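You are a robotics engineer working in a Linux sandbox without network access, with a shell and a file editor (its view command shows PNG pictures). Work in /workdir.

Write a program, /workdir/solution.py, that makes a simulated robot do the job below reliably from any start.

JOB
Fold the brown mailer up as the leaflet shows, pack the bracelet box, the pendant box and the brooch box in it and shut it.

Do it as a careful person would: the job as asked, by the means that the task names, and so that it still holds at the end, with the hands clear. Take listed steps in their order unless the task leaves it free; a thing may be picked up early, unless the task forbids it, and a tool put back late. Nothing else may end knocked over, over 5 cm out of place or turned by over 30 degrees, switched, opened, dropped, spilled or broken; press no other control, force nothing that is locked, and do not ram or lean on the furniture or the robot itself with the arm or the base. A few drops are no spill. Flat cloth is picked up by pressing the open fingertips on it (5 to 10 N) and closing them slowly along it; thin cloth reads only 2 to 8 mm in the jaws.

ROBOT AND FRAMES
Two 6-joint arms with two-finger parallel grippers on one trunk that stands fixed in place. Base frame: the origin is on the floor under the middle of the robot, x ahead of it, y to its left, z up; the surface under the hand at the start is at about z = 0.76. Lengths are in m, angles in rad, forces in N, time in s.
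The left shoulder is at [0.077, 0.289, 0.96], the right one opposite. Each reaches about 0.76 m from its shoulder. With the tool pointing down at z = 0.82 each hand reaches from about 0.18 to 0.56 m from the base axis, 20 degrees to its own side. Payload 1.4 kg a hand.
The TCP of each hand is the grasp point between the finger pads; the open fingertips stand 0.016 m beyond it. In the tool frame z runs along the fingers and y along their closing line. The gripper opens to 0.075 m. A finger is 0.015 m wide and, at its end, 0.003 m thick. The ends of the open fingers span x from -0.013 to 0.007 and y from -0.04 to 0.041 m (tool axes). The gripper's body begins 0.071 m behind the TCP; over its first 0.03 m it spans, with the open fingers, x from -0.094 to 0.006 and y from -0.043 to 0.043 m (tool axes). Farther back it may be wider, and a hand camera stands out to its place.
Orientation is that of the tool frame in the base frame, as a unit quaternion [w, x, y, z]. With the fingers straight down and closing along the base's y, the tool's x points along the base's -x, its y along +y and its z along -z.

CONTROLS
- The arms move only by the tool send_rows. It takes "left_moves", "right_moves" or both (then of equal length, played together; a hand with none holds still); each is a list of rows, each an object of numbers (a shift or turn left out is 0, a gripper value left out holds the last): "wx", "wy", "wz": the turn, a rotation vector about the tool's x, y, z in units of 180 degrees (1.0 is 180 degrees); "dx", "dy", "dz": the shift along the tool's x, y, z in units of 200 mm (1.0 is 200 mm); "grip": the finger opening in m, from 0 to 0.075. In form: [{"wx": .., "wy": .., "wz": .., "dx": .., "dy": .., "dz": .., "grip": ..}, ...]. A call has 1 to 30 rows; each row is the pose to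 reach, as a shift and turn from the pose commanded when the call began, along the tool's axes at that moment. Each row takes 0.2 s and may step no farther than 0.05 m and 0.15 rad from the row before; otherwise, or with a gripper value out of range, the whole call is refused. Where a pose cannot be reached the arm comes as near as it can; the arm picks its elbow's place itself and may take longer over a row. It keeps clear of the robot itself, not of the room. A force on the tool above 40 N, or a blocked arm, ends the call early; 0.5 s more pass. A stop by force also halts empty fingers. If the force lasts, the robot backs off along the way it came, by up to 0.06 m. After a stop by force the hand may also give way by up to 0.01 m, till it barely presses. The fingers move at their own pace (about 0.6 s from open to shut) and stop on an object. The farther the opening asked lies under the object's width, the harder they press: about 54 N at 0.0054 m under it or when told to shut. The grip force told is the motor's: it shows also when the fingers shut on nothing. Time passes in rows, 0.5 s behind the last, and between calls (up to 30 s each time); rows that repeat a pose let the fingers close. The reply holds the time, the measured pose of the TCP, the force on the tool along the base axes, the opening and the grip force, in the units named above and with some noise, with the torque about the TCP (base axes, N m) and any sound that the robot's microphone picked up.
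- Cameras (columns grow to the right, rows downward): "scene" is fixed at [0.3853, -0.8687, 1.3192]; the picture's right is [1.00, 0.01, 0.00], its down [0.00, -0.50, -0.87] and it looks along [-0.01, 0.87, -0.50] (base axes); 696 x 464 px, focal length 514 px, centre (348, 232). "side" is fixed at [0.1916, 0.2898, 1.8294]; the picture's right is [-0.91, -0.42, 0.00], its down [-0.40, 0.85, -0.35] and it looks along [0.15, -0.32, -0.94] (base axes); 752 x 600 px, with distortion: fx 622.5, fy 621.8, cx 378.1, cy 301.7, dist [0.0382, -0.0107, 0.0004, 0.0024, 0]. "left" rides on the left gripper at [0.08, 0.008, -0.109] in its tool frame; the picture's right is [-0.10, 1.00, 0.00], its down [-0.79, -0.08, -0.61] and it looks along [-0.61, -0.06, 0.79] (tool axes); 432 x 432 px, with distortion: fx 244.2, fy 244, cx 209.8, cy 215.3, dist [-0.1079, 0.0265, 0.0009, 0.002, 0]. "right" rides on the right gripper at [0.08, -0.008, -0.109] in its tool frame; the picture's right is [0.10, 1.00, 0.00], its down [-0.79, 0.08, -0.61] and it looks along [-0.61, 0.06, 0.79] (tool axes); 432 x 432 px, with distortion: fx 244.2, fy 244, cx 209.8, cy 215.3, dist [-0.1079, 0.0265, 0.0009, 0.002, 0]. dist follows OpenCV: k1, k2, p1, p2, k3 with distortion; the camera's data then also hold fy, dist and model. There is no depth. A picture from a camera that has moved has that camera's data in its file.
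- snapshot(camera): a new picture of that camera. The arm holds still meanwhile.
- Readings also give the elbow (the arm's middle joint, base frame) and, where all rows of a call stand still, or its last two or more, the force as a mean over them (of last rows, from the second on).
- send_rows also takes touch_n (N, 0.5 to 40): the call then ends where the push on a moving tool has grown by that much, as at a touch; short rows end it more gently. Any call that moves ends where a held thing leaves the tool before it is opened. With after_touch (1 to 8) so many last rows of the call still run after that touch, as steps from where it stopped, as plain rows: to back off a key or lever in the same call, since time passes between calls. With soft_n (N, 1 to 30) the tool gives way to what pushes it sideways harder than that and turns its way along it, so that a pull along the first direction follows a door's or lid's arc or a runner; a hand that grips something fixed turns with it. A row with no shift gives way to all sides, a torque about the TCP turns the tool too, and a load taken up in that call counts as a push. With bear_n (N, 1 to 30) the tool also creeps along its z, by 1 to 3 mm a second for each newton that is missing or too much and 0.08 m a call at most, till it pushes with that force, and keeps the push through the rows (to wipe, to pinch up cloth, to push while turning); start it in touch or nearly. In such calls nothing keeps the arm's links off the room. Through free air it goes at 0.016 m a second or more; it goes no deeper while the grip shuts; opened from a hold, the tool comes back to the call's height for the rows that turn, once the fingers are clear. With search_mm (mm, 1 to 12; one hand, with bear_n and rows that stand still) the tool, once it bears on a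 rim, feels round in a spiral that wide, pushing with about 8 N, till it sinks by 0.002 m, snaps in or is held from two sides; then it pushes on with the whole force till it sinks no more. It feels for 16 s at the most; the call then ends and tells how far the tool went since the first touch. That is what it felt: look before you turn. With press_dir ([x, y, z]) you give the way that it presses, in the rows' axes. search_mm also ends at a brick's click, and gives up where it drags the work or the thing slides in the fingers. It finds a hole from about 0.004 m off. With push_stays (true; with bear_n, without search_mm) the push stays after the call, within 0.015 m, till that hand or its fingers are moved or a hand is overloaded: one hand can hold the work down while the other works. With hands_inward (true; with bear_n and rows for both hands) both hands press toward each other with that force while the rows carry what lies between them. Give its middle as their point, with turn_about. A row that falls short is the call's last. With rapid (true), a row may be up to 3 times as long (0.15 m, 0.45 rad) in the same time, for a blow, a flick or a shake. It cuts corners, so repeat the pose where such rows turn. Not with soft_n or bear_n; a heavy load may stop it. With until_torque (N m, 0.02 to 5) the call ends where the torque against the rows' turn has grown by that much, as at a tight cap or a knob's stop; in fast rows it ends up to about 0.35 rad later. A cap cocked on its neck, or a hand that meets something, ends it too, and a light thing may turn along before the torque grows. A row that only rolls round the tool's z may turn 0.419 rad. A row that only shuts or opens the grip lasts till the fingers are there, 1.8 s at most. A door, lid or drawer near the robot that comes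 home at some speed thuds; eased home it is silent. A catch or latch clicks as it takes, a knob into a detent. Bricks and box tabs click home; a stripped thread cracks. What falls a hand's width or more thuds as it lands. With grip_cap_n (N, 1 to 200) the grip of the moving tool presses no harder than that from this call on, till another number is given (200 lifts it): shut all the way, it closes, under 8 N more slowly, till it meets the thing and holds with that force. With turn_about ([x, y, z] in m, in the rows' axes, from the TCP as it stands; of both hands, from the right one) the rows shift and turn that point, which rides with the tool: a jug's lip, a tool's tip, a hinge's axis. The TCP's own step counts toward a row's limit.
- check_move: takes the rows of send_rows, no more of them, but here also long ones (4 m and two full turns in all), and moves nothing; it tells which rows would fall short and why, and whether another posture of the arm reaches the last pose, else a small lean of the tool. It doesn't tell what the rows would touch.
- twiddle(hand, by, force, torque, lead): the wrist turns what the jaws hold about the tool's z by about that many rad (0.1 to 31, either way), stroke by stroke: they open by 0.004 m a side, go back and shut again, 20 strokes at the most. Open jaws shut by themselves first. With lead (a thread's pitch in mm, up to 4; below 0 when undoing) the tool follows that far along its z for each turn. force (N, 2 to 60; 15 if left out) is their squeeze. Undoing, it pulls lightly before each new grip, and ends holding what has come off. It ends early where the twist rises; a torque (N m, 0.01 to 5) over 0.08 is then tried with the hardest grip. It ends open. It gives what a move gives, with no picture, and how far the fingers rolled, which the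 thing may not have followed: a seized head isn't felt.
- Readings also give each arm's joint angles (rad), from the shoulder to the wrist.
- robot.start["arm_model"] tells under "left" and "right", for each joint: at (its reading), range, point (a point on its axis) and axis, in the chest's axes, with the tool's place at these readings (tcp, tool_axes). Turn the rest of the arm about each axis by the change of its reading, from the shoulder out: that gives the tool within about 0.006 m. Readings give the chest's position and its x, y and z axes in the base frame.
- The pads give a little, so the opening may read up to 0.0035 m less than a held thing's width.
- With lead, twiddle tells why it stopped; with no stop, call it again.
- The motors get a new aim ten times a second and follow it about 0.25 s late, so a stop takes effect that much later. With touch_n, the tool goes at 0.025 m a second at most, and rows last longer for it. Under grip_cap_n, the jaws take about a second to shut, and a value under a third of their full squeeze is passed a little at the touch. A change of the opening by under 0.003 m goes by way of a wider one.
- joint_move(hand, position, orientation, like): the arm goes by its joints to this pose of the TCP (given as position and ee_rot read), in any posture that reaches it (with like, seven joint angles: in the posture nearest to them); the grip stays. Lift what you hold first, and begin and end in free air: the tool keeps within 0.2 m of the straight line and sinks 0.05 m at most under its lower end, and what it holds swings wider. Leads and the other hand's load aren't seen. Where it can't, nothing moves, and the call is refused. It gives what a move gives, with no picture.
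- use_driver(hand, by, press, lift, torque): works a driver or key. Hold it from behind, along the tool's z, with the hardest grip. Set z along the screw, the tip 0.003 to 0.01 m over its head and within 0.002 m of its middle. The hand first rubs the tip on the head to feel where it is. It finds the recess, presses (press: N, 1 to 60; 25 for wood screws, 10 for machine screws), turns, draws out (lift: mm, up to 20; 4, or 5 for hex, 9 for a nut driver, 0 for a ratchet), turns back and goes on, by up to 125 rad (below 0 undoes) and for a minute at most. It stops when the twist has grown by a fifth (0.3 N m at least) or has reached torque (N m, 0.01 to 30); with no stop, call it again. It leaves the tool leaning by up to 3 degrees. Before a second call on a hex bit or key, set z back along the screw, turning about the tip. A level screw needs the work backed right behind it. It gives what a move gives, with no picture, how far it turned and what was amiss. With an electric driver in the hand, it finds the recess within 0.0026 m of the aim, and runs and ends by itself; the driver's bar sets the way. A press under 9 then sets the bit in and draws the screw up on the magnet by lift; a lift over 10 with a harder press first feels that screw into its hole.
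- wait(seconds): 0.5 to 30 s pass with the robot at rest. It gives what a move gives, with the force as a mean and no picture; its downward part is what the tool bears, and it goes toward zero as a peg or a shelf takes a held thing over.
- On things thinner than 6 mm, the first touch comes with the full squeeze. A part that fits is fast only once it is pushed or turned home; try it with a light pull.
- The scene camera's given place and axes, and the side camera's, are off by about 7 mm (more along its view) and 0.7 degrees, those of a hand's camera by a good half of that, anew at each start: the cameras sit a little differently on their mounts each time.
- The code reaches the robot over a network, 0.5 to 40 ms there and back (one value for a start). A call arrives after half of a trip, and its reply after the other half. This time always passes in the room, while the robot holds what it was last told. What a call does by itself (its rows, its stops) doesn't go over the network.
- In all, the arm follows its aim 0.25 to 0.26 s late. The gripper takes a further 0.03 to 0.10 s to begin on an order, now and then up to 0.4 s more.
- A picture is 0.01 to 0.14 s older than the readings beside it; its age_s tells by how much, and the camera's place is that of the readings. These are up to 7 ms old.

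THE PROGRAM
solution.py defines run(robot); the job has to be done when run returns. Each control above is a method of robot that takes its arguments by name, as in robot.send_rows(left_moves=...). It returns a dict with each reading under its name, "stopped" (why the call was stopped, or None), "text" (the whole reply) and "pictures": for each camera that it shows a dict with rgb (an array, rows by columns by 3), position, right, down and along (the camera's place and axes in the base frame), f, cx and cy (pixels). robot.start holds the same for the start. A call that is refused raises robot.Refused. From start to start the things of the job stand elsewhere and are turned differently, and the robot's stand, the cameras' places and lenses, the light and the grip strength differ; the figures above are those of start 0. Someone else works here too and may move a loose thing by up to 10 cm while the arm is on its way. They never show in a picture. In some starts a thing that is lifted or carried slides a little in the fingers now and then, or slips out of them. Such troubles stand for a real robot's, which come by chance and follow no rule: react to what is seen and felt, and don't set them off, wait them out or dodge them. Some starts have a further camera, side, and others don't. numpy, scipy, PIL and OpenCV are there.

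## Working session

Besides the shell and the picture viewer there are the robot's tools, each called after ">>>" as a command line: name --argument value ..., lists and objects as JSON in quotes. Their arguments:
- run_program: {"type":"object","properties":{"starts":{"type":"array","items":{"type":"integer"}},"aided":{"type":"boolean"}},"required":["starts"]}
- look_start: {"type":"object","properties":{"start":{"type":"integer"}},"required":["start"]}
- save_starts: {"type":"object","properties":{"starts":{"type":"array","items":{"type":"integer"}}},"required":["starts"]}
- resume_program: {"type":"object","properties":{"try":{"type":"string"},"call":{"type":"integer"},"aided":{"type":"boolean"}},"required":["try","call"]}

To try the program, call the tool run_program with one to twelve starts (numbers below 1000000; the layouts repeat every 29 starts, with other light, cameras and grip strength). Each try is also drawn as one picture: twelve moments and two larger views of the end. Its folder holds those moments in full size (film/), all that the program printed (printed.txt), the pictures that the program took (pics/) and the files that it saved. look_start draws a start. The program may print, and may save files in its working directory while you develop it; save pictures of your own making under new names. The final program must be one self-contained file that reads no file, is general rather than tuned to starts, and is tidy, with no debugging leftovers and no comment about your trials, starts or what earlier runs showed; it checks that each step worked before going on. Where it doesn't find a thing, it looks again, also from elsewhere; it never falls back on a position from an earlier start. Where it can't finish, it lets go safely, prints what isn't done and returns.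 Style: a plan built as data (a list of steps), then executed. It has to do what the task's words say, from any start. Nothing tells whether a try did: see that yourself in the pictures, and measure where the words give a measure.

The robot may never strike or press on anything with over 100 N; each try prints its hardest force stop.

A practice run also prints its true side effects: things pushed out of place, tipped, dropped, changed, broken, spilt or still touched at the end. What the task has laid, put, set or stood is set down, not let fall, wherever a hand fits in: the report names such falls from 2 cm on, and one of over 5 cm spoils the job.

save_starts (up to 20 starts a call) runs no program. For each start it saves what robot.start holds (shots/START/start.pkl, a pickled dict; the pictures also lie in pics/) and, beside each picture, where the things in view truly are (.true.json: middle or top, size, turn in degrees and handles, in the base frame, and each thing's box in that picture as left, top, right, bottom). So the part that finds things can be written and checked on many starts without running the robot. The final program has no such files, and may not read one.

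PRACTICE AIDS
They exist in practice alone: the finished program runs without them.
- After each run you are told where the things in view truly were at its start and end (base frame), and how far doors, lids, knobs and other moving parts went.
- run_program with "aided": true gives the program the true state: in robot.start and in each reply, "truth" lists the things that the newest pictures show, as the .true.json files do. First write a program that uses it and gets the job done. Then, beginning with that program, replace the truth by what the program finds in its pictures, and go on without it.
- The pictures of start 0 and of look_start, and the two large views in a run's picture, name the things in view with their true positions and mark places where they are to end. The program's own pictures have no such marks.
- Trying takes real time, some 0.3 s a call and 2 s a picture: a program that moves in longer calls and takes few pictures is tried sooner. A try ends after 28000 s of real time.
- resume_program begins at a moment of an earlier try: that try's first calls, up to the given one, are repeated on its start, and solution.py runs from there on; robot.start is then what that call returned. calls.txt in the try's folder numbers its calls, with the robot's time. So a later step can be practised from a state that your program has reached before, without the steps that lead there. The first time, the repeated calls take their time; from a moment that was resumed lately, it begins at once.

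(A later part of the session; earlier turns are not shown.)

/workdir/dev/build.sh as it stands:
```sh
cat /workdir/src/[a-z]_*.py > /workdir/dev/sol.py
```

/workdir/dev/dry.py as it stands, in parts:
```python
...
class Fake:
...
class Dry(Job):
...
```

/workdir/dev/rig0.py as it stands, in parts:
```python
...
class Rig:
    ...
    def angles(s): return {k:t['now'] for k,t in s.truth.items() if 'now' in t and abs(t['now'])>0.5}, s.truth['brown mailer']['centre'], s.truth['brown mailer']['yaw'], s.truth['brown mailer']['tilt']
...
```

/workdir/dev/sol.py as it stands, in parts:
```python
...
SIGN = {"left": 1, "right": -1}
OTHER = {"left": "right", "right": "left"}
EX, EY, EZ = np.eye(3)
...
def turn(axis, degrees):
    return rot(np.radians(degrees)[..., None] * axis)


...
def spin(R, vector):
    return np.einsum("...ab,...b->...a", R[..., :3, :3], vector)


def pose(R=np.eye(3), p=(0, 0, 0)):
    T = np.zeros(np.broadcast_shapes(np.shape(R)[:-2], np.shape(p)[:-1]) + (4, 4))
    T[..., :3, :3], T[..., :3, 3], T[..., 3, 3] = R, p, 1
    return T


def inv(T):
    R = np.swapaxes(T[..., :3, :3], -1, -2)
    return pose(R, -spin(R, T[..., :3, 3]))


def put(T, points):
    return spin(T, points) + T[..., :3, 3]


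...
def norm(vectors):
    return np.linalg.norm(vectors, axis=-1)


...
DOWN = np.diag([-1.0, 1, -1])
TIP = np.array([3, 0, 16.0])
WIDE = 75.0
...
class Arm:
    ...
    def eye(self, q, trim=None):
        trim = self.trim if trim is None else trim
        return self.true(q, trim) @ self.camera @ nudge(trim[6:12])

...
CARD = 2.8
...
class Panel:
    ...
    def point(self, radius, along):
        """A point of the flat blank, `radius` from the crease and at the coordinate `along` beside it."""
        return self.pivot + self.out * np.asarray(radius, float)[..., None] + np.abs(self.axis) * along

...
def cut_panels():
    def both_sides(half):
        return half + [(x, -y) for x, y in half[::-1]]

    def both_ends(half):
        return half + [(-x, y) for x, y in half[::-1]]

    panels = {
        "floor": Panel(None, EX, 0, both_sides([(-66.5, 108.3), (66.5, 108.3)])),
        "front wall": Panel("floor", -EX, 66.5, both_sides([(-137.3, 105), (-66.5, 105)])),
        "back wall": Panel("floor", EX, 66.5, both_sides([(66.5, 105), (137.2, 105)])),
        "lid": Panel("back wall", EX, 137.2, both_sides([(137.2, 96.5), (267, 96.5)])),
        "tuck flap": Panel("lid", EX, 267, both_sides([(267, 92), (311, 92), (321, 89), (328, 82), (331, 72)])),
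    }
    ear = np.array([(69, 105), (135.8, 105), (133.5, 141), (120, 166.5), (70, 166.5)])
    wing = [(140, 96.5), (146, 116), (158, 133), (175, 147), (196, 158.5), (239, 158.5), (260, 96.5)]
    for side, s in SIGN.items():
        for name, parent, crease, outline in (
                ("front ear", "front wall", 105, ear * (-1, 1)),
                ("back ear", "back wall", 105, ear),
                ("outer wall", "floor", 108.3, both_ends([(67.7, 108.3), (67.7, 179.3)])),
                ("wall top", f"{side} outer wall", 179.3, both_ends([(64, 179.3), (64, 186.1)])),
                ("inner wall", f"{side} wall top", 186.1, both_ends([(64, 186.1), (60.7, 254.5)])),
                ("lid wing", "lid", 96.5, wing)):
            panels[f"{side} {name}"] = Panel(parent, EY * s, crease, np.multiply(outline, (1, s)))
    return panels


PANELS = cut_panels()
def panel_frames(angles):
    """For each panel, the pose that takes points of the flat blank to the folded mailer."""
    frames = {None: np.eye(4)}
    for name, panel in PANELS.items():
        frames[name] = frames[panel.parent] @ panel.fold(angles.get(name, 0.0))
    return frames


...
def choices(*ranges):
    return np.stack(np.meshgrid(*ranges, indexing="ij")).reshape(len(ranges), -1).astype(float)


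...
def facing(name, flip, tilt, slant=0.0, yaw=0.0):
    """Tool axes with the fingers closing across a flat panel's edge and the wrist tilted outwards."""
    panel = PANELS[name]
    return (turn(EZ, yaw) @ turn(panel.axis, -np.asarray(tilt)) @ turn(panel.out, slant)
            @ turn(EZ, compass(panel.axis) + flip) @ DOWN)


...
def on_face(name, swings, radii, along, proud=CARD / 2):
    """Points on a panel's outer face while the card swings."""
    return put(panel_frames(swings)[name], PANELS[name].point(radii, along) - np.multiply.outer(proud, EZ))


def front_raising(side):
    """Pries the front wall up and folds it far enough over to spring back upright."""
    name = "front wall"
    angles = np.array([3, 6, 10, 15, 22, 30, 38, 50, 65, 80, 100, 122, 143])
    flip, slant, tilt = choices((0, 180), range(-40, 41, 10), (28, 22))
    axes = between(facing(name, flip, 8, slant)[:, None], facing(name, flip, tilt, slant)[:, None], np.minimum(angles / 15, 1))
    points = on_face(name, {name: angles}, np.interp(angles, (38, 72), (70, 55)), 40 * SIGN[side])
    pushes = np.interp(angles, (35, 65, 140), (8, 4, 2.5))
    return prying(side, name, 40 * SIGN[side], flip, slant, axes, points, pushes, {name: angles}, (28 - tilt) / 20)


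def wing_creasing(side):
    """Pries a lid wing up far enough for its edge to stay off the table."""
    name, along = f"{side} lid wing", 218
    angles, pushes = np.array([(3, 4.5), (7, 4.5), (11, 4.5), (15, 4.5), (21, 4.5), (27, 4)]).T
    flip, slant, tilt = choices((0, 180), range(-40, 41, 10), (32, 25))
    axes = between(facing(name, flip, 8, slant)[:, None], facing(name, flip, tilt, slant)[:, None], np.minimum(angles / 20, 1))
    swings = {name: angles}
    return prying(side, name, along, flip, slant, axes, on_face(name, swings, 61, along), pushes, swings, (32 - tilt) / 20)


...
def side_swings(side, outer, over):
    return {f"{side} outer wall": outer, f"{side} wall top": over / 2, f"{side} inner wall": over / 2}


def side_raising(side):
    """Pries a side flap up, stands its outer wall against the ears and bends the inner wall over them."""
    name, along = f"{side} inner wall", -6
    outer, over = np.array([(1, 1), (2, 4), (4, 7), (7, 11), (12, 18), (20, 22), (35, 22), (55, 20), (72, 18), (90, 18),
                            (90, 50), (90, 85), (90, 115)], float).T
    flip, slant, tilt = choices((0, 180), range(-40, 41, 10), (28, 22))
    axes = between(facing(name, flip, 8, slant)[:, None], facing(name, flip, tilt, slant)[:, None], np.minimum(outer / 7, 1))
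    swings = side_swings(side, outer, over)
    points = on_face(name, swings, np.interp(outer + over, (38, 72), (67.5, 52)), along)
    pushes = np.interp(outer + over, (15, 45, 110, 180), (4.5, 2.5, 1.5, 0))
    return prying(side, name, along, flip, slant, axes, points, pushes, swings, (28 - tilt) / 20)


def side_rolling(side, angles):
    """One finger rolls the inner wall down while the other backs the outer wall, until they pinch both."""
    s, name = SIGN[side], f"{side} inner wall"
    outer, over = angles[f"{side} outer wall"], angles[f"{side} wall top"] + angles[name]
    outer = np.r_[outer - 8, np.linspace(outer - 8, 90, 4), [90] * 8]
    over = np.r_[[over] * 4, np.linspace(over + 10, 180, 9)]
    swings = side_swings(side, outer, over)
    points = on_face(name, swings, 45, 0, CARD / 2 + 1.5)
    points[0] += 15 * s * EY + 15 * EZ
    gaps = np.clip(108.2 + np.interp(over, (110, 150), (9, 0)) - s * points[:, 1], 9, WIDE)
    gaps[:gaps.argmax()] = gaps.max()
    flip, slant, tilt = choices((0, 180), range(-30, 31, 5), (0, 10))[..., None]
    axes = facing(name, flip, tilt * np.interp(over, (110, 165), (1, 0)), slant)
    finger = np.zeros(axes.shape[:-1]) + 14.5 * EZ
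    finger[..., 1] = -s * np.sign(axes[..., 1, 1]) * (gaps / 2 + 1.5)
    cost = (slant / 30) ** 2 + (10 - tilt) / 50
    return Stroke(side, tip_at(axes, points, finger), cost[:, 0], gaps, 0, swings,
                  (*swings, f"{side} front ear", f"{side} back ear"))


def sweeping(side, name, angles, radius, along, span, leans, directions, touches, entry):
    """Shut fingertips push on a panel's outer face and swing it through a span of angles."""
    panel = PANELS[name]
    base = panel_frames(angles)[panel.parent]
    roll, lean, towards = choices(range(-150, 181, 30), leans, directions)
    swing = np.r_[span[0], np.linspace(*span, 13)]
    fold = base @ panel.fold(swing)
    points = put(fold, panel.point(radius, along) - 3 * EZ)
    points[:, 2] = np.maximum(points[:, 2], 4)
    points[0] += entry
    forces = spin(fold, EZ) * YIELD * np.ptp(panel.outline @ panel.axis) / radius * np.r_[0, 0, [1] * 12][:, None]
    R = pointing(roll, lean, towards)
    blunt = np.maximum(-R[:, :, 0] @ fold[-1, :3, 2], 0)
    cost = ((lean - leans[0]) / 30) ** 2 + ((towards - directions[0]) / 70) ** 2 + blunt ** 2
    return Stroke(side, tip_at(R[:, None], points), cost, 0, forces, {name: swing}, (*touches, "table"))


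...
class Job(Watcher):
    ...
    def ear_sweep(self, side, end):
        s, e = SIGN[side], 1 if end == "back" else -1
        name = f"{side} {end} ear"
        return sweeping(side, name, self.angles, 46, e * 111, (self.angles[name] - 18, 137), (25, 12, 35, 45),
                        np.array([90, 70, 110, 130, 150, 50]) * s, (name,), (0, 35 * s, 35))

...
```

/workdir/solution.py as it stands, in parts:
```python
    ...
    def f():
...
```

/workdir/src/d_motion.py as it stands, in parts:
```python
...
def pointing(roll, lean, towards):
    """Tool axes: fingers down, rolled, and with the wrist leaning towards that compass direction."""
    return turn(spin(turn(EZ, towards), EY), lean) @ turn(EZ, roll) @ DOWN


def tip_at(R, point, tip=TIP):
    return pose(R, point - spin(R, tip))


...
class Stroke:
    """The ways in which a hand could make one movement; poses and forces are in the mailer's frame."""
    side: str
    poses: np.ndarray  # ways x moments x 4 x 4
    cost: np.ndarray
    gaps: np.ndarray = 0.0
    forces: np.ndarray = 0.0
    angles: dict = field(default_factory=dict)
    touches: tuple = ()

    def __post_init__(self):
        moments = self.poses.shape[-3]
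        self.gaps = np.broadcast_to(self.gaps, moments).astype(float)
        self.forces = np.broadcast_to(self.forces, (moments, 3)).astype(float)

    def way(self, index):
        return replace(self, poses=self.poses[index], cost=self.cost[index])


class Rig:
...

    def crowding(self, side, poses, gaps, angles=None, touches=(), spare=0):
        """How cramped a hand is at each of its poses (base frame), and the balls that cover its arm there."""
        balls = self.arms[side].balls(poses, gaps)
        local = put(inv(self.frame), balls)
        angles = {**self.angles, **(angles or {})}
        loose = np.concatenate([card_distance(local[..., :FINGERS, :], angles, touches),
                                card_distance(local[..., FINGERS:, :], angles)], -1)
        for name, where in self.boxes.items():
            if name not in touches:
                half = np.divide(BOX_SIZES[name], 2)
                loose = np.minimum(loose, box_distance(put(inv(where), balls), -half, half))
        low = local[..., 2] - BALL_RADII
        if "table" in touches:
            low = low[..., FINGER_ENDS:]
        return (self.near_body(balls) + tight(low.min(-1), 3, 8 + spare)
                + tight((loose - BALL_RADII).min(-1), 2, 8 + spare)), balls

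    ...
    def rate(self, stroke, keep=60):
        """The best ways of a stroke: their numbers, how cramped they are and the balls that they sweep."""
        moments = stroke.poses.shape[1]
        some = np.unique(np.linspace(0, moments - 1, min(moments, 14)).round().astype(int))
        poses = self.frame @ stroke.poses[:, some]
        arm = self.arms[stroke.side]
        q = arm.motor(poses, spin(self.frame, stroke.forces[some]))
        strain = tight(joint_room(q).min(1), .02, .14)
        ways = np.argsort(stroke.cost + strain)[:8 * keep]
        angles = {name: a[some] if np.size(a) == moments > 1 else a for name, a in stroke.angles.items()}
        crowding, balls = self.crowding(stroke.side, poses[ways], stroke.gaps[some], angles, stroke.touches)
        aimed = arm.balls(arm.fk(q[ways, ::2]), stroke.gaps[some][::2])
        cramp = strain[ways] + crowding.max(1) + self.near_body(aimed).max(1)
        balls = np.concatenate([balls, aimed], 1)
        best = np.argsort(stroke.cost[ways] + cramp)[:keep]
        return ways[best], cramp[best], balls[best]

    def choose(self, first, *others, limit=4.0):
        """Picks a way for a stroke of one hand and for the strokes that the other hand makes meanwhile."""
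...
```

View /workdir/tmp/a.png

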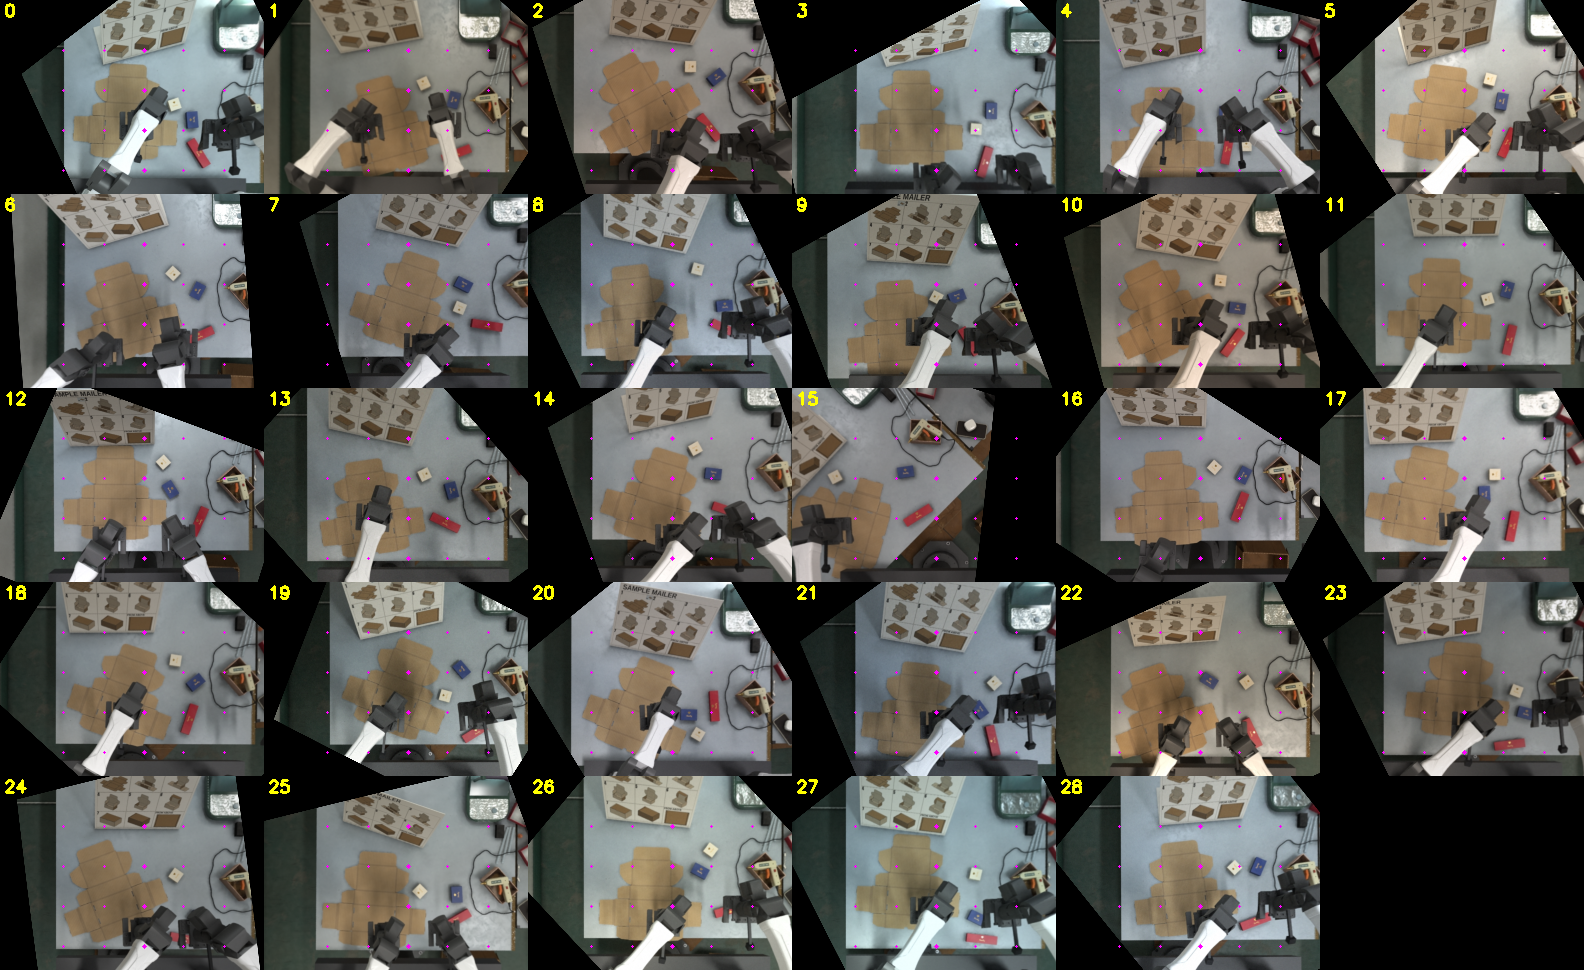

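```bash
cd /workdir; cp -r src /tmp/src_old; cat > src/f_strokes.py <<'E'
# ---------------------------------------------------------------- movements that fold card

HOLD = 27  # N with which one hand pins the card to the table
YIELD = 0.8  # N mm of moment that bend one mm of crease


def compass(vector):
    return np.degrees(np.arctan2(vector[1], vector[0]))


def swung(strokes, angles):
    """All the angles that the card goes through in these strokes."""
    return {name: np.concatenate([np.resize(stroke.angles.get(name, angles[name]), len(stroke.gaps)) for stroke in strokes])
            for stroke in strokes for name in stroke.angles}


def holding(side, spots, swings=(), on=("floor",)):
    """Shut fingertips standing on the card, clear of all that swings about meanwhile."""
    spot, roll, lean, towards = choices(range(len(spots)), range(-135, 181, 45), (0, 15, 28, 40, 50, 58), range(0, 360, 20))
    wanted = (lean > 0) | (towards == 0)
    spot, roll, lean, towards = spot[wanted].astype(int), roll[wanted], lean[wanted], towards[wanted]
    points = np.c_[np.array(spots)[spot], CARD + 2.5 * np.sin(np.radians(lean))]
    return Stroke(side, tip_at(pointing(roll, lean, towards), points)[:, None], (lean / 70) ** 2 + .1 * spot,
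                  forces=-HOLD * EZ, angles=dict(swings), touches=(*on, "table"))


def dragging(side, shifts):
    """Shut fingertips stand on the card and take it along."""
    stand = holding(side, [(x, y * SIGN[side]) for y in (90, 135) for x in (0, -35)], on=("floor", f"{side} outer wall"))
    return Stroke(side, shifts @ stand.poses, stand.cost, forces=-10 * EZ, touches=stand.touches, shifts=shifts)


def facing(name, flip, tilt, slant=0.0, yaw=0.0):
    """Tool axes with the fingers closing across a flat panel's edge and the wrist tilted outwards."""
    panel = PANELS[name]
    return (turn(EZ, yaw) @ turn(panel.axis, -np.asarray(tilt)) @ turn(panel.out, slant)
            @ turn(EZ, compass(panel.axis) + flip) @ DOWN)


def on_face(name, swings, radii, along, proud=CARD / 2):
    """Points on a panel's outer face while the card swings."""
    return put(panel_frames(swings)[name], PANELS[name].point(radii, along) - np.multiply.outer(proud, EZ))


def riding(name, swings, radii, along, flip, yaw):
    """Poses of a hand whose fingers lie along both faces of a panel while the card swings."""
    return panel_frames(swings)[name] @ tip_at(facing(name, flip, 90, yaw=yaw), PANELS[name].point(radii, along))


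def prying(side, name, along, swings, radii, pushes):
    """The pad of one open finger catches a flat panel's cut edge, lifts it and goes on along its outer face."""
    panel, gap = PANELS[name], 50
    edge = panel.point(panel.length + np.array([6, 6, -1, -1]), along) + np.outer([35, 0, 0, 0], EZ) - CARD / 2 * EZ
    points = on_face(name, swings, radii, along)
    flip, slant, tilt = choices((0, 180), range(-30, 31, 10), (28, 23))[..., None]
    axes = facing(name, flip, np.minimum(6 + 1.4 * np.r_[0, 0, 0, 0, np.maximum.accumulate(points[:, 2])], tilt), slant)
    corner = np.c_[-6.5 * np.sign(axes[:, 0, 2, 0].round(3)), np.sign(axes[:, 0, :, 1] @ panel.out) * gap / 2, 0 * flip + TIP[2]]
    forces = -np.outer(np.r_[0, 0, 2.5, pushes[0] + 1, pushes], panel.out)
    forces[1:4, 2] = -1.5, -2, -2
    return Stroke(side, tip_at(axes, np.r_[edge, points], corner[:, None]), ((28 - tilt) / 15 + (slant / 20) ** 2)[:, 0],
                  gap, forces, {name: np.r_[0, 0, 0, 0, angles] for name, angles in swings.items()}, (name, "table"))


def front_raising(side):
    """Pries the front wall up and folds it far enough over to spring back upright."""
    wall = np.array([3, 6, 10, 15, 22, 30, 38, 50, 65, 80, 100, 122, 143, 165])
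    return prying(side, "front wall", 40 * SIGN[side], {"front wall": wall}, np.interp(wall, (38, 72), (70, 55)),
                  np.interp(wall, (35, 65, 140, 165), (7, 4, 2.5, 1)))


def wing_creasing(side):
    """Pries a lid wing up far enough for its edge to stay well off the table."""
    name, wing = f"{side} lid wing", np.array([3, 7, 12, 17, 26, 36, 46, 57])
    return prying(side, name, 210, {name: wing}, 61, np.interp(wing, (17, 57), (5.5, 2.5)))


def back_raising(side, angles):
    """Takes a creased wing between the fingers and by it folds the back wall over and the lid back."""
    name, wing = f"{side} lid wing", angles[f"{side} lid wing"]
    wall, lid, wing, radii, gaps = np.array([
        (0, 0, wing, 90, 40), (0, 0, wing, 56, 38), (0, 0, wing, 35, 14), (12, 5, wing, 25, 12), (35, 5, 25, 16, 12),
        (60, 5, 20, 16, 12), (85, 3, 15, 16, 12),
        (85, 3, 15, 16, 0), (100, -10, 10, 16, 0), (120, -28, 5, 16, 0), (143, -47, 0, 16, 0), (165, -65, 0, 16, 0),
        (140, -47, 0, 16, 0), (115, -28, -6, 16, 0), (90, 0, -14, 16, 0),
        (88, -20, 0, 16, 0), (88, -20, 0, 16, 30), (88, -20, 0, 85, 30)]).T
    swings = {"back wall": wall, "lid": lid, name: wing}
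    flip, first, last = choices((0, 180), range(-20, 51, 10), range(-60, -9, 10))[..., None]
    yaw = SIGN[side] * (first + (last - first) * np.minimum(np.maximum.accumulate(wall) / 85, 1))
    forces = spin(panel_frames(swings)["back wall"], EZ) * np.r_[0, 0, 0, [1.3] * 5, [4.5] * 4, [0] * 6][:, None]
    return Stroke(side, riding(name, swings, radii, 210, flip, yaw), ((first / 50) ** 2 + ((last + 35) / 40) ** 2)[:, 0],
                  gaps, forces, swings, (name, "lid", "table"))


def side_swings(side, outer, over):
    return {f"{side} outer wall": outer, f"{side} wall top": over / 2, f"{side} inner wall": over / 2}


def side_raising(side):
    """Pries a side flap up, stands its outer wall against the ears and bends the inner wall over them."""
    outer, over = np.array([(1, 1), (2, 4), (4, 7), (7, 11), (12, 18), (20, 22), (35, 22), (55, 20), (72, 18), (88, 18),
                            (88, 45), (88, 75), (88, 105)], float).T
    return prying(side, f"{side} inner wall", -6, side_swings(side, outer, over), np.interp(outer + over, (38, 72), (67.5, 52)),
                  np.interp(outer + over, (11, 45, 110, 180), (6, 2.5, 1.5, 0)))


def side_rolling(side, angles):
    """One finger rolls the inner wall down while the other backs the outer wall, until they pinch both."""
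    s, name = SIGN[side], f"{side} inner wall"
    outer, over = angles[f"{side} outer wall"], angles[f"{side} wall top"] + angles[name]
    outer = np.r_[outer - 8, np.linspace(outer - 8, 90, 4), [90] * 8]
    over = np.r_[[over] * 4, np.linspace(over + 10, 180, 9)]
    swings = side_swings(side, outer, over)
    points = on_face(name, swings, 45, 0, CARD / 2 + 1.5)
    points[0] += 15 * s * EY + 15 * EZ
    gaps = np.clip(108.2 + np.interp(over, (110, 150), (9, 0)) - s * points[:, 1], 9, WIDE)
    gaps[:gaps.argmax()] = gaps.max()
    flip, slant, tilt = choices((0, 180), range(-30, 31, 5), (0, 10))[..., None]
    axes = facing(name, flip, tilt * np.interp(over, (110, 165), (1, 0)), slant)
    finger = np.zeros(axes.shape[:-1]) + 14.5 * EZ
    finger[..., 1] = -s * np.sign(axes[..., 1, 1]) * (gaps / 2 + 1.5)
    cost = (slant / 30) ** 2 + (10 - tilt) / 50
    return Stroke(side, tip_at(axes, points, finger), cost[:, 0], gaps, 0, swings,
                  (*swings, f"{side} front ear", f"{side} back ear"))


def sweeping(side, name, angles, radius, along, span, leans, directions, touches, entry):
    """Shut fingertips push on a panel's outer face and swing it through a span of angles."""
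    panel = PANELS[name]
    base = panel_frames(angles)[panel.parent]
    roll, lean, towards = choices(range(-150, 181, 30), leans, directions)
    swing = np.r_[span[0], np.linspace(*span, 13)]
    fold = base @ panel.fold(swing)
    points = put(fold, panel.point(radius, along) - 3 * EZ)
    points[:, 2] = np.maximum(points[:, 2], 4)
    points[0] += entry
    forces = spin(fold, EZ) * YIELD * np.ptp(panel.outline @ panel.axis) / radius * np.r_[0, 0, [1] * 12][:, None]
    R = pointing(roll, lean, towards)
    blunt = np.maximum(-R[:, :, 0] @ fold[-1, :3, 2], 0)
    cost = ((lean - leans[0]) / 30) ** 2 + ((towards - directions[0]) / 70) ** 2 + blunt ** 2
    return Stroke(side, tip_at(R[:, None], points), cost, 0, forces, {name: swing}, (*touches, "table"))


def ear_folding(side, end, angles):
    s, name = SIGN[side], f"{side} {end} ear"
    return sweeping(side, name, angles, 46, 108 if end == "back" else -108, (angles[name] - 18, 150), (25, 12, 35, 45),
                    np.array([90, 70, 110, 130, 150, 50]) * s, (name,), (0, 35 * s, 35))


def wall_holding(side, swings=()):
    """The fingers come down over the finished side wall and grip it."""
    flip, yaw, along = choices((0, 180), range(-50, 51, 10), (-25, -40, -5))[..., None]
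    name = f"{side} outer wall"
    poses = pose(p=-3.4 * SIGN[side] * EY) @ riding(name, {name: 90}, 40, along[..., None], flip, yaw) @ pose(p=np.outer((-60, 0), EZ))
    return Stroke(side, poses, ((yaw / 50) ** 2 + np.abs(along + 25) / 100)[:, 0], 34,
                  touches=(*side_swings(side, 0, 0), f"{side} front ear", f"{side} back ear"))


def flap_folding(side, angles):
    """Grips the tuck flap by a corner, twists it far over and then draws the lid upright by it."""
    name, lid, flap = "tuck flap", angles["lid"], angles["tuck flap"]
    flap = np.r_[flap, flap, np.linspace(flap, 125, 7), 100, 75, 72, 72, 72, 72]
    swings = {"lid": np.r_[[lid] * 11, 30, 3, 3, 3], name: flap}
    flip, yaw = choices((0, 180), range(0, 81, 10))[..., None]
    poses = riding(name, swings, 22, (40 + yaw[..., None] / 4) * SIGN[side], flip, yaw * SIGN[side])
    poses[:, [0, -1]] = poses[:, [0, -1]] @ pose(p=-65 * EZ)
    return Stroke(side, poses, ((yaw[:, 0] - 45) / 60) ** 2, np.r_[45, 45, [0] * 11, 35, 35], 0, swings, (name,))


def wing_rolling(side, angles):
    """One finger swings a lid wing round while the other stays behind the lid, until they pinch both."""
    name, panel = f"{side} lid wing", PANELS[f"{side} lid wing"]
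    wing = np.r_[angles[name] - 20, np.linspace(angles[name] - 20, 168, 13)]
    swings = {"lid": angles["lid"] + np.interp(wing, (0, 20, 90), (0, 14, 0)), name: wing}
    points = put(panel.fold(wing), panel.point(44, 203) - 3 * EZ)
    points[0] += 40 * panel.out
    gaps = np.maximum(points[:, 2] - 1.5 + np.interp(wing, (100, 140), (10, 0)), 0)
    flip, yaw = choices((0, 180), range(-60, 11, 5))[..., None]
    axes = facing(name, flip, 90, yaw=yaw * SIGN[side] + 0 * wing)
    finger = np.zeros(axes.shape[:-1]) + (3, 0, 14.5)
    finger[..., 1] = np.sign(axes[..., 2, 1]) * (gaps / 2 + 1.5)
    poses = panel_frames({**angles, **swings})["lid"] @ tip_at(axes, points, finger)
    return Stroke(side, poses, (yaw[:, 0] / 50) ** 2, gaps, 0, swings, (name, "lid"))


def lid_shutting(side, angles):
    """One finger curls the tuck flap under while the other lowers the lid, until the flap is behind the front wall."""
    start, flap = angles["lid"], angles["tuck flap"]
    lid = np.r_[[start] * 4, np.linspace(start, 68, 7)]
    flap = np.r_[flap - 15, np.linspace(flap - 15, 113, 4), [113] * 6]
    swings = {"lid": lid, "tuck flap": flap}
    flip, slant, first, last = choices((0, 180), range(-40, 41, 10), (0, -10, -20), (30, 20, 40))[..., None]
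    tilts = start + first + (last - start - first) * (lid - start) / (68 - start)
    axes = facing("front wall", flip, tilts, slant)
    frames = panel_frames({**angles, **swings})["lid"]
    points = on_face("tuck flap", {**angles, **swings}, 38, 20 * SIGN[side], 3)
    depth = put(inv(frames), points)[:, 2] - 1.5 + np.interp(flap, (100, 113), (10, 0))
    points[0] += 25 * EZ
    gaps = depth / np.cos(np.radians(lid - tilts[0]))
    gaps[:gaps.argmax()] = gaps.max()
    finger = np.zeros(axes.shape[:-1]) + 14.5 * EZ
    finger[..., 1] = -np.sign(axes[..., 0, 1]) * (gaps / 2 + 1.5)
    cost = (slant / 35) ** 2 + ((first + 20) / 40) ** 2 + ((last - 30) / 25) ** 2
    return Stroke(side, tip_at(axes, points, finger), cost[:, 0], gaps, 0, swings, tuple(swings))


E
python3 - <<'E'
import re
p='/workdir/src/d_motion.py';s=open(p).read()
s=s.replace("""    touches: tuple = ()

    def __post_init__(self):
        moments = self.poses.shape[-3]
""","""    touches: tuple = ()
    shifts: np.ndarray = field(default_factory=pose)  # where the mailer has got to at each moment

    def __post_init__(self):
        moments = self.poses.shape[-3]
        self.shifts = np.broadcast_to(self.shifts, (moments, 4, 4))
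""")
s=s.replace("def crowding(self, side, poses, gaps, angles=None, touches=(), spare=0):","def crowding(self, side, poses, gaps, angles=None, touches=(), shifts=np.eye(4), spare=0):")
s=s.replace("local = put(inv(self.frame), balls)\n","local = put(inv(self.frame @ shifts)[..., None, :, :], balls)\n")
s=s.replace("stroke.gaps[some], angles, stroke.touches)","stroke.gaps[some], angles, stroke.touches, stroke.shifts[some])")
open(p,'w').write(s)
E
sh dev/build.sh
cat > dev/feas.py <<'E'
import os;os.environ['OMP_NUM_THREADS']=os.environ['OPENBLAS_NUM_THREADS']='1'
from dry import *
from multiprocessing import Pool
A0={};A1={'back wall':88,'lid':-20};A2={**A1,'front wall':88};A3={**A2,**{f'{s} {e} ear':88 for s in SIGN for e in('front','back')}}
A4={**A3,**side_swings('left',90,180)};A5={**A4,**side_swings('right',90,180),'back wall':90,'front wall':90}
A6={**A5,'lid':3,'tuck flap':72};A7={**A6,'left lid wing':98};A8={**A7,'right lid wing':98}
def back(j):
    st=wing_creasing('left'),back_raising('left',{'left lid wing':30});return holding('right',[(x,y) for y in (0,-40) for x in (-35,-48)],swung(st,j.angles)),*st
def front(j,side='left'):
    st=front_raising(side),;return holding(OTHER[side],[(x,y*SIGN[side]) for y in (-20,-50) for x in (20,35)],swung(st,j.angles)),*st
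def ears(j,side):
    st=[ear_folding(side,e,j.angles) for e in('back','front')];return holding(OTHER[side],[(x,-145*SIGN[side]) for x in (0,-20)],on=(f'{OTHER[side]} outer wall',)),*st
def sides(j,side):
    st=side_raising(side),side_rolling(side,side_swings(side,35,45));return holding(OTHER[side],[(x,-y*SIGN[side]) for y in (30,55,75) for x in (0,-20)],swung(st,j.angles)),*st
def flap(j,side): return wall_holding(OTHER[side]),flap_folding(side,j.angles)
def wing(j,side): return wall_holding(OTHER[side]),wing_rolling(side,j.angles)
def shut(j,side): return lid_shutting(side,j.angles),
STEPS=dict(back=(A0,back),front=(A1,front),earsL=(A2,ears,'left'),earsR=(A2,ears,'right'),sideL=(A3,sides,'left'),sideR=(A4,sides,'right'),
 flapL=(A5,flap,'left'),flapR=(A5,flap,'right'),wingL=(A6,wing,'left'),wingR=(A7,wing,'right'),shutL=(A8,shut,'left'),shutR=(A8,shut,'right'))
def one(a,quiet=True):
    name,place=a;A,f,*args=STEPS[name];j=Dry(Fake());j.place=np.array(place,float);j.angles.update(A);j.quiet=quiet;j.choose(*f(j,*args));return j.cramp[1]
def table(names,xs,ys,hs):
    with Pool(2) as p:
        for n in names:
            r=np.array(p.map(one,[(n,(x,y,h)) for x in xs for h in hs for y in ys])).reshape(len(xs),len(hs),len(ys))
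            print(n,'h',hs,'y',ys)
            for x,row in zip(xs,r): print(' ',x,' | '.join(' '.join('%3.1f'%v if v<9.9 else ' - ' for v in q) for q in row))
E
cd dev; time python3 -c "
from feas import *
for n in STEPS: print(n);one((n,(395,130,8)),False)
" | cut -c1-260
```

```text
back
   [23.09 23.84] r r90 l40 t-140 @[-35   0   4] | l r1 l12 t149 @[213 140   3] | l r6 l61 t102 @[210 145  29] 1.1s
    right joint (1.23, 0, 2) plate (90.26, 0, 34) table (32.91, 0, 0) [] arm 
    left joint (0.16, 0, 3) plate (206.42, 0, 44) table (39.76, 1, 0) [] arm (117.21, 2, 44, 38)
    left joint (-0.44, 17, 3) plate (151.28, 11, 24) table (26.28, 2, 0) [] arm (58.94, 11, 30, 38)
front
   [0.15 1.52] r r0 l28 t-140 @[ 20 -50   4] | l r-91 l21 t106 @[-119   37    4] 0.5s
earsL
   [0.   0.08] r r90 l0 t-180 @[   0 -145    3] | l r90 l25 t110 @[ 85 148  42] | l r90 l25 t90 @[-85 148  42] 1.3s
earsR
   [0.   0.19] l r90 l0 t-180 @[  0 145   3] | r r120 l35 t-110 @[  85 -148   42] | r r-60 l25 t-90 @[ -85 -148   42] 1.2s
sideL
   [0.03 0.44] r r-45 l15 t-140 @[  0 -30   3] | l r1 l12 t149 @[ -3 236   3] | l r1 l14 t135 @[ -3 223  73] 0.9s
sideR
   [0.06 0.22] l r45 l15 t140 @[ 0 30  3] | r r-0 l6 t-90 @[  -9 -236    3] | r r-1 l14 t-135 @[  -3 -223   73] 0.9s
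flapL
   [786.53 786.91] r r-0 l10 t180 @[ -25 -105   41] | l r-170 l93 t81 @[280  60 -51] 0.3s
    right joint (0.46, 0, 3) plate (113.54, 1, 35) table (81.22, 1, 0) [] arm Traceback (most recent call last):
  File "<string>", line 3, in <module>
    for n in STEPS: print(n);one((n,(395,130,8)),False)
                             ~~~^^^^^^^^^^^^^^^^^^^^^^^
  File "/workdir/dev/feas.py", line 21, in one
    name,place=a;A,f,*args=STEPS[name];j=Dry(Fake());j.place=np.array(place,float);j.angles.update(A);j.quiet=quiet;j.choose(*f(j,*args));return j.cramp[1]
                                                                                                                    ~~~~~~~~^^^^^^^^^^^^^
  File "/workdir/dev/dry.py", line 19, in choose
    if s.cramp[0]>.6: why(s)
                      ~~~^^^
  File "/workdir/dev/dry.py", line 50, in why
    print('   ',s.side,'joint',f(m),'plate',f(box_distance(b,*ROBOT_BODY[0])-BALL_RADII),'table',f((l[...,2]-BALL_RADII)[:,FINGER_ENDS:]),o,'arm',f(norm(b[:,:,None]-B[0][:,None])-BALL_RADII-BALL_RADII[:,None]) if len(B)>1 else '')
                                                                                                                                                         ~~~~~~~~~~~^~~~~~~~~~~~~
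ValueError: operands could not be broadcast together with shapes (15,45,1,3) (2,1,45,3) 

real	0m6.633s
user	0m6.373s
sys	0m0.164s
```

```bash
cd /workdir; sed -i 's/poses = riding(name, swings, 22,/poses = riding(name, {**angles, **swings}, 22,/' src/f_strokes.py; sh dev/build.sh; cd dev; python3 - <<'E'
s=open('dry.py').read()
s=s.replace("f(norm(b[:,:,None]-B[0][:,None])","f(norm(b[:,:,None]-B[0][-1:,None])").replace("'joint',f(m),","'joint',f(m),m.min(1).round(1) if m.min()<0 else '',")
open('dry.py','w').write(s)
E
python3 -c "
from feas import *
for n in ['back']+list(STEPS)[6:]: print(n);one((n,(370,130,12)),False)
" | cut -c1-300
```

```text
back
   [6.42 7.18] r r90 l40 t-140 @[-35   0   4] | l r1 l12 t149 @[213 140   3] | l r6 l61 t102 @[210 145  29] 1.2s
    right joint (1.14, 0, 2)  plate (66.97, 0, 32) table (32.91, 0, 0) [] arm 
    left joint (0.58, 0, 3)  plate (242.28, 2, 44) table (39.76, 1, 0) [] arm (159.06, 2, 44, 38)
    left joint (-0.16, 17, 3) [ 0.5  0.5  0.5  0.4  0.4  0.5  0.7  0.7  0.7  0.7  0.7  0.6  0.7  0.4  0.3 -0.  -0.  -0.2] plate (116.67, 11, 35) table (26.28, 2, 0) [] arm (59.71, 11, 30, 38)
flapL
   [32.63 33.01] r r-0 l10 t180 @[ -25 -105   41] | l r107 l81 t87 @[118  60 215] 0.3s
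    right joint (0.51, 0, 3)  plate (99.56, 1, 35) table (81.22, 1, 0) [] arm 
    left joint (-0.47, 11, 3) [-0.3  0.2  0.2  0.1  0.1  0.1  0.1  0.1 -0.1  0.1  0.1 -0.5  0.1  0.1 -0.1] plate (58.48, 11, 35) table (109.92, 14, 28) [('lid', (2.98, 8, 8)), ('left lid wing', (-7.22, 8, 26))] arm (91.67, 13, 1, 38)
flapR
   [14.24 14.63] l r0 l10 t-180 @[-25 105  41] | r r73 l81 t-87 @[118 -60 215] 0.3s
    left joint (0.77, 0, 3)  plate (66.02, 1, 35) table (81.22, 1, 0) [] arm 
    right joint (-0.31, 0, 3) [-0.3  0.2  0.2  0.3  0.3  0.4  0.4  0.4  0.2  0.4  0.4 -0.1  0.5  0.5  0.3] plate (75.69, 11, 40) table (116.78, 11, 22) [] arm (99.04, 13, 1, 38)
wingL
   [0.02 0.82] r r-0 l40 t180 @[ -25 -105   41] | l r88 l70 t91 @[ 82 135 138] 0.5s
wingR
   [3.31 4.21] l r0 l40 t-180 @[ -5 105  41] | r r93 l80 t-91 @[  82 -135  139] 0.6s
    left joint (0.37, 1, 2)  plate (12.6, 1, 35) table (72.57, 1, 0) [('left lid wing', (-0.6, 1, 30))] arm 
    right joint (0.13, 0, 4)  plate (243.4, 9, 0) table (59.56, 6, 25) [] arm (130.27, 13, 0, 30)
shutL
   [0.   0.58] l r-91 l20 t98 @[ 54  22 222] 0.2s
shutR
   [2.64 3.78] r r-89 l30 t-95 @[ 54 -17 225] 0.2s
    right joint (-0.05, 7, 5) [-0.  -0.  -0.  -0.  -0.  -0.  -0.  -0.1 -0.1 -0.  -0. ] plate (104.47, 10, 23) table (97.98, 10, 3) [] arm 
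```

```bash
cd /workdir; python3 - <<'E'
p='src/f_strokes.py';s=open(p).read()
s=s.replace("(88, -20, 0, 16, 0), (88, -20, 0, 16, 30), (88, -20, 0, 85, 30)","(92, -15, 0, 16, 0), (92, -15, 0, 16, 36), (92, -15, 4, 75, 36)")
s=s.replace("poses[:, [0, -1]] @ pose(p=-65 * EZ)","poses[:, [0, -1]] @ pose(p=-50 * EZ)").replace("22, (40 + yaw[..., None] / 4) * SIGN[side]","32, (45 + yaw[..., None] / 4) * SIGN[side]")
open(p,'w').write(s)
E
sh dev/build.sh; cd dev; time python3 -c "
from feas import *
table(['back'],(330,360,390),(110,170,230),(10,20,30,45))
table(['flapL','flapR','wingL','wingR','shutL'],(330,380,430),(0,70,140),(-25,0,25,50))
"
```

```text
back h (10, 20, 30, 45) y (110, 170, 230)
  330 2.4 1.2 4.6 | 5.3 2.2 1.3 | 4.3 2.4 0.8 |  -   -  0.6
  360 0.2 1.4 5.5 | 0.3 0.4 1.1 | 0.3 0.3 0.5 | 0.8 1.0 0.4
  390 0.5 2.3 9.5 | 0.3 0.3 1.9 | 0.3 0.3 0.3 | 0.3 0.3 0.3
flapL h (-25, 0, 25, 50) y (0, 70, 140)
  330  -   -   -  |  -   -   -  |  -   -   -  |  -   -   - 
  380  -   -   -  | 8.7  -   -  |  -   -   -  |  -   -   - 
  430  -   -   -  | 7.7  -   -  |  -   -   -  |  -   -   - 
flapR h (-25, 0, 25, 50) y (0, 70, 140)
  330  -   -  9.0 |  -   -   -  |  -   -   -  |  -   -   - 
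  380  -   -  6.3 | 8.7  -  7.7 |  -   -   -  |  -   -   - 
  430  -   -  3.6 | 7.7 8.7 3.5 |  -   -   -  |  -   -   - 
wingL h (-25, 0, 25, 50) y (0, 70, 140)
  330 3.8 6.4  -  | 5.1 4.3 2.3 | 1.4 0.7 0.7 |  -   -   - 
  380  -   -   -  | 0.9 1.1 1.4 | 0.5 0.7 0.9 | 3.8 4.1 3.8
  430  -   -   -  | 0.7 1.1 2.5 | 0.4 0.6 0.8 | 1.1 2.4 1.1
wingR h (-25, 0, 25, 50) y (0, 70, 140)
  330 1.4 1.4 0.7 | 5.1 4.9 6.2 | 4.7 4.5 4.6 |  -   -   - 
  380 0.7 0.7 0.7 | 0.9 0.9 0.8 |  -   -   -  |  -   -   - 
  430 0.7 0.7 0.7 | 0.7 0.7 0.6 |  -   -   -  |  -   -   - 
shutL h (-25, 0, 25, 50) y (0, 70, 140)
  330 1.0 1.1 1.1 | 0.6 0.6 0.3 | 0.4 0.3 0.3 | 0.1 0.1 0.1
  380 5.0 5.6 3.5 | 1.0 0.8 0.5 | 0.6 0.5 0.5 | 0.3 0.3 0.3
  430  -   -   -  | 1.6 0.8 1.0 | 0.8 0.6 0.6 | 0.4 0.3 0.4
real	1m14.903s
user	1m52.257s
sys	0m23.465s
```

```bash
cd /workdir/dev; python3 -c "
from feas import *
for n in ['flapL','flapR']:
  for p in ((430,70,0),(410,140,5),(410,130,15)): print(n,p);one((n,p),False)
" | cut -c1-300;python3 -c "
from feas import *
table(['front','earsL','earsR','sideL','sideR'],(395,420),(110,160,210),(-5,5,15))"
```

```text
flapL (430, 70, 0)
   [101.04 101.09] r r-0 l10 t180 @[ -25 -105   41] | l r97 l44 t68 @[122  55 224] 0.4s
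    right joint (0.53, 0, 3)  plate (130.62, 1, 35) table (81.22, 1, 0) [] arm 
    left joint (-1.07, 0, 3) [-1.1 -1.  -1.   0.1  0.4  0.4  0.5  0.3 -0.3  0.5  0.4 -0.6  0.5  0.5  0.4] plate (30.43, 11, 40) table (99.22, 8, 30) [] arm (82.93, 13, 1, 38)
flapL (410, 140, 5)
   [118.46 118.5 ] r r-0 l10 t180 @[ -25 -105   41] | l r99 l53 t74 @[122  57 224] 0.4s
    right joint (0.4, 0, 3)  plate (121.3, 1, 35) table (81.22, 1, 0) [] arm 
    left joint (-1.17, 0, 3) [-1.2 -1.1 -1.1  0.2  0.6  0.6  0.6  0.4 -0.3  0.5  0.6 -0.7  0.5  0.5  0.4] plate (24.39, 11, 40) table (101.68, 11, 30) [] arm (83.42, 13, 1, 38)
flapL (410, 130, 15)
   [15.42 15.8 ] r r-0 l10 t180 @[ -25 -105   41] | l r107 l81 t87 @[122  65 224] 0.4s
    right joint (0.41, 0, 3)  plate (141.2, 1, 35) table (81.22, 1, 0) [] arm 
    left joint (-0.29, 11, 3) [-0.2  0.1  0.1  0.1  0.1  0.1  0.1  0.1 -0.   0.1  0.1 -0.3  0.1  0.1  0. ] plate (72.12, 11, 35) table (126.13, 11, 30) [('left lid wing', (-1.08, 9, 29))] arm (103.87, 13, 1, 38)
flapR (430, 70, 0)
   [8.3  8.68] l r0 l10 t-180 @[-25 105  41] | r r73 l81 t-87 @[122 -65 224] 0.4s
    left joint (0.7, 0, 3)  plate (130.62, 1, 35) table (81.22, 1, 0) [] arm 
    right joint (-0.21, 11, 3) [ 0.1  0.2  0.2  0.3  0.3  0.4  0.5  0.4  0.1  0.4  0.4 -0.2  0.4  0.4  0.4] plate (70.36, 11, 40) table (114.7, 11, 22) [] arm (112.0, 13, 1, 38)
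flapR (410, 140, 5)
   [3.81 4.19] l r0 l10 t-180 @[-25 105  41] | r r73 l81 t-87 @[122 -65 224] 0.4s
    left joint (0.76, 0, 3)  plate (105.27, 1, 35) table (81.22, 1, 0) [] arm 
    right joint (-0.09, 11, 3) [ 0.2  0.2  0.2  0.3  0.4  0.5  0.5  0.4  0.2  0.5  0.5 -0.1  0.5  0.5  0.4] plate (76.91, 11, 40) table (114.7, 11, 22) [] arm (117.04, 13, 1, 38)
flapR (410, 130, 15)
   [35.56 35.94] l r0 l10 t-180 @[-25 105  41] | r r73 l81 t-87 @[122 -65 224] 0.4s
    left joint (0.75, 0, 3)  plate (93.41, 1, 35) table (81.22, 1, 0) [] arm 
    right joint (-0.58, 0, 3) [-0.6 -0.3 -0.3 -0.3  0.2  0.3  0.3  0.3  0.2  0.3  0.3 -0.1  0.3  0.3  0.2] plate (110.89, 11, 40) table (114.7, 11, 22) [] arm (102.54, 13, 1, 38)
front h (-5, 5, 15) y (110, 160, 210)
  395 1.1 1.2 1.1 | 1.5 1.5 1.9 | 1.6 1.6 1.5
  420 0.7 0.6 0.6 | 1.5 1.1 1.1 | 1.5 1.5 1.5
earsL h (-5, 5, 15) y (110, 160, 210)
  395 0.2 0.1 0.1 | 0.1 0.2 0.1 | 0.1 0.1 0.2
  420 0.2 0.1 0.1 | 0.1 0.2 0.1 | 0.1 0.1 0.2
earsR h (-5, 5, 15) y (110, 160, 210)
  395 0.2 0.2 0.2 | 0.2 0.2 0.2 | 0.1 0.2 0.2
  420 0.2 0.2 0.2 | 0.2 0.2 0.2 | 0.1 0.2 0.2
sideL h (-5, 5, 15) y (110, 160, 210)
  395 0.4 0.4 0.4 | 0.4 0.4 0.4 | 0.4 0.4 0.4
  420 0.4 0.4 0.4 | 0.4 0.4 0.5 | 0.4 0.4 0.5
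sideR h (-5, 5, 15) y (110, 160, 210)
  395 0.2 0.2 0.2 | 0.2 0.2 0.6 | 0.5 0.5 1.1
  420 0.2 0.2 0.6 | 0.2 0.2 0.8 | 0.5 0.6 1.6
```

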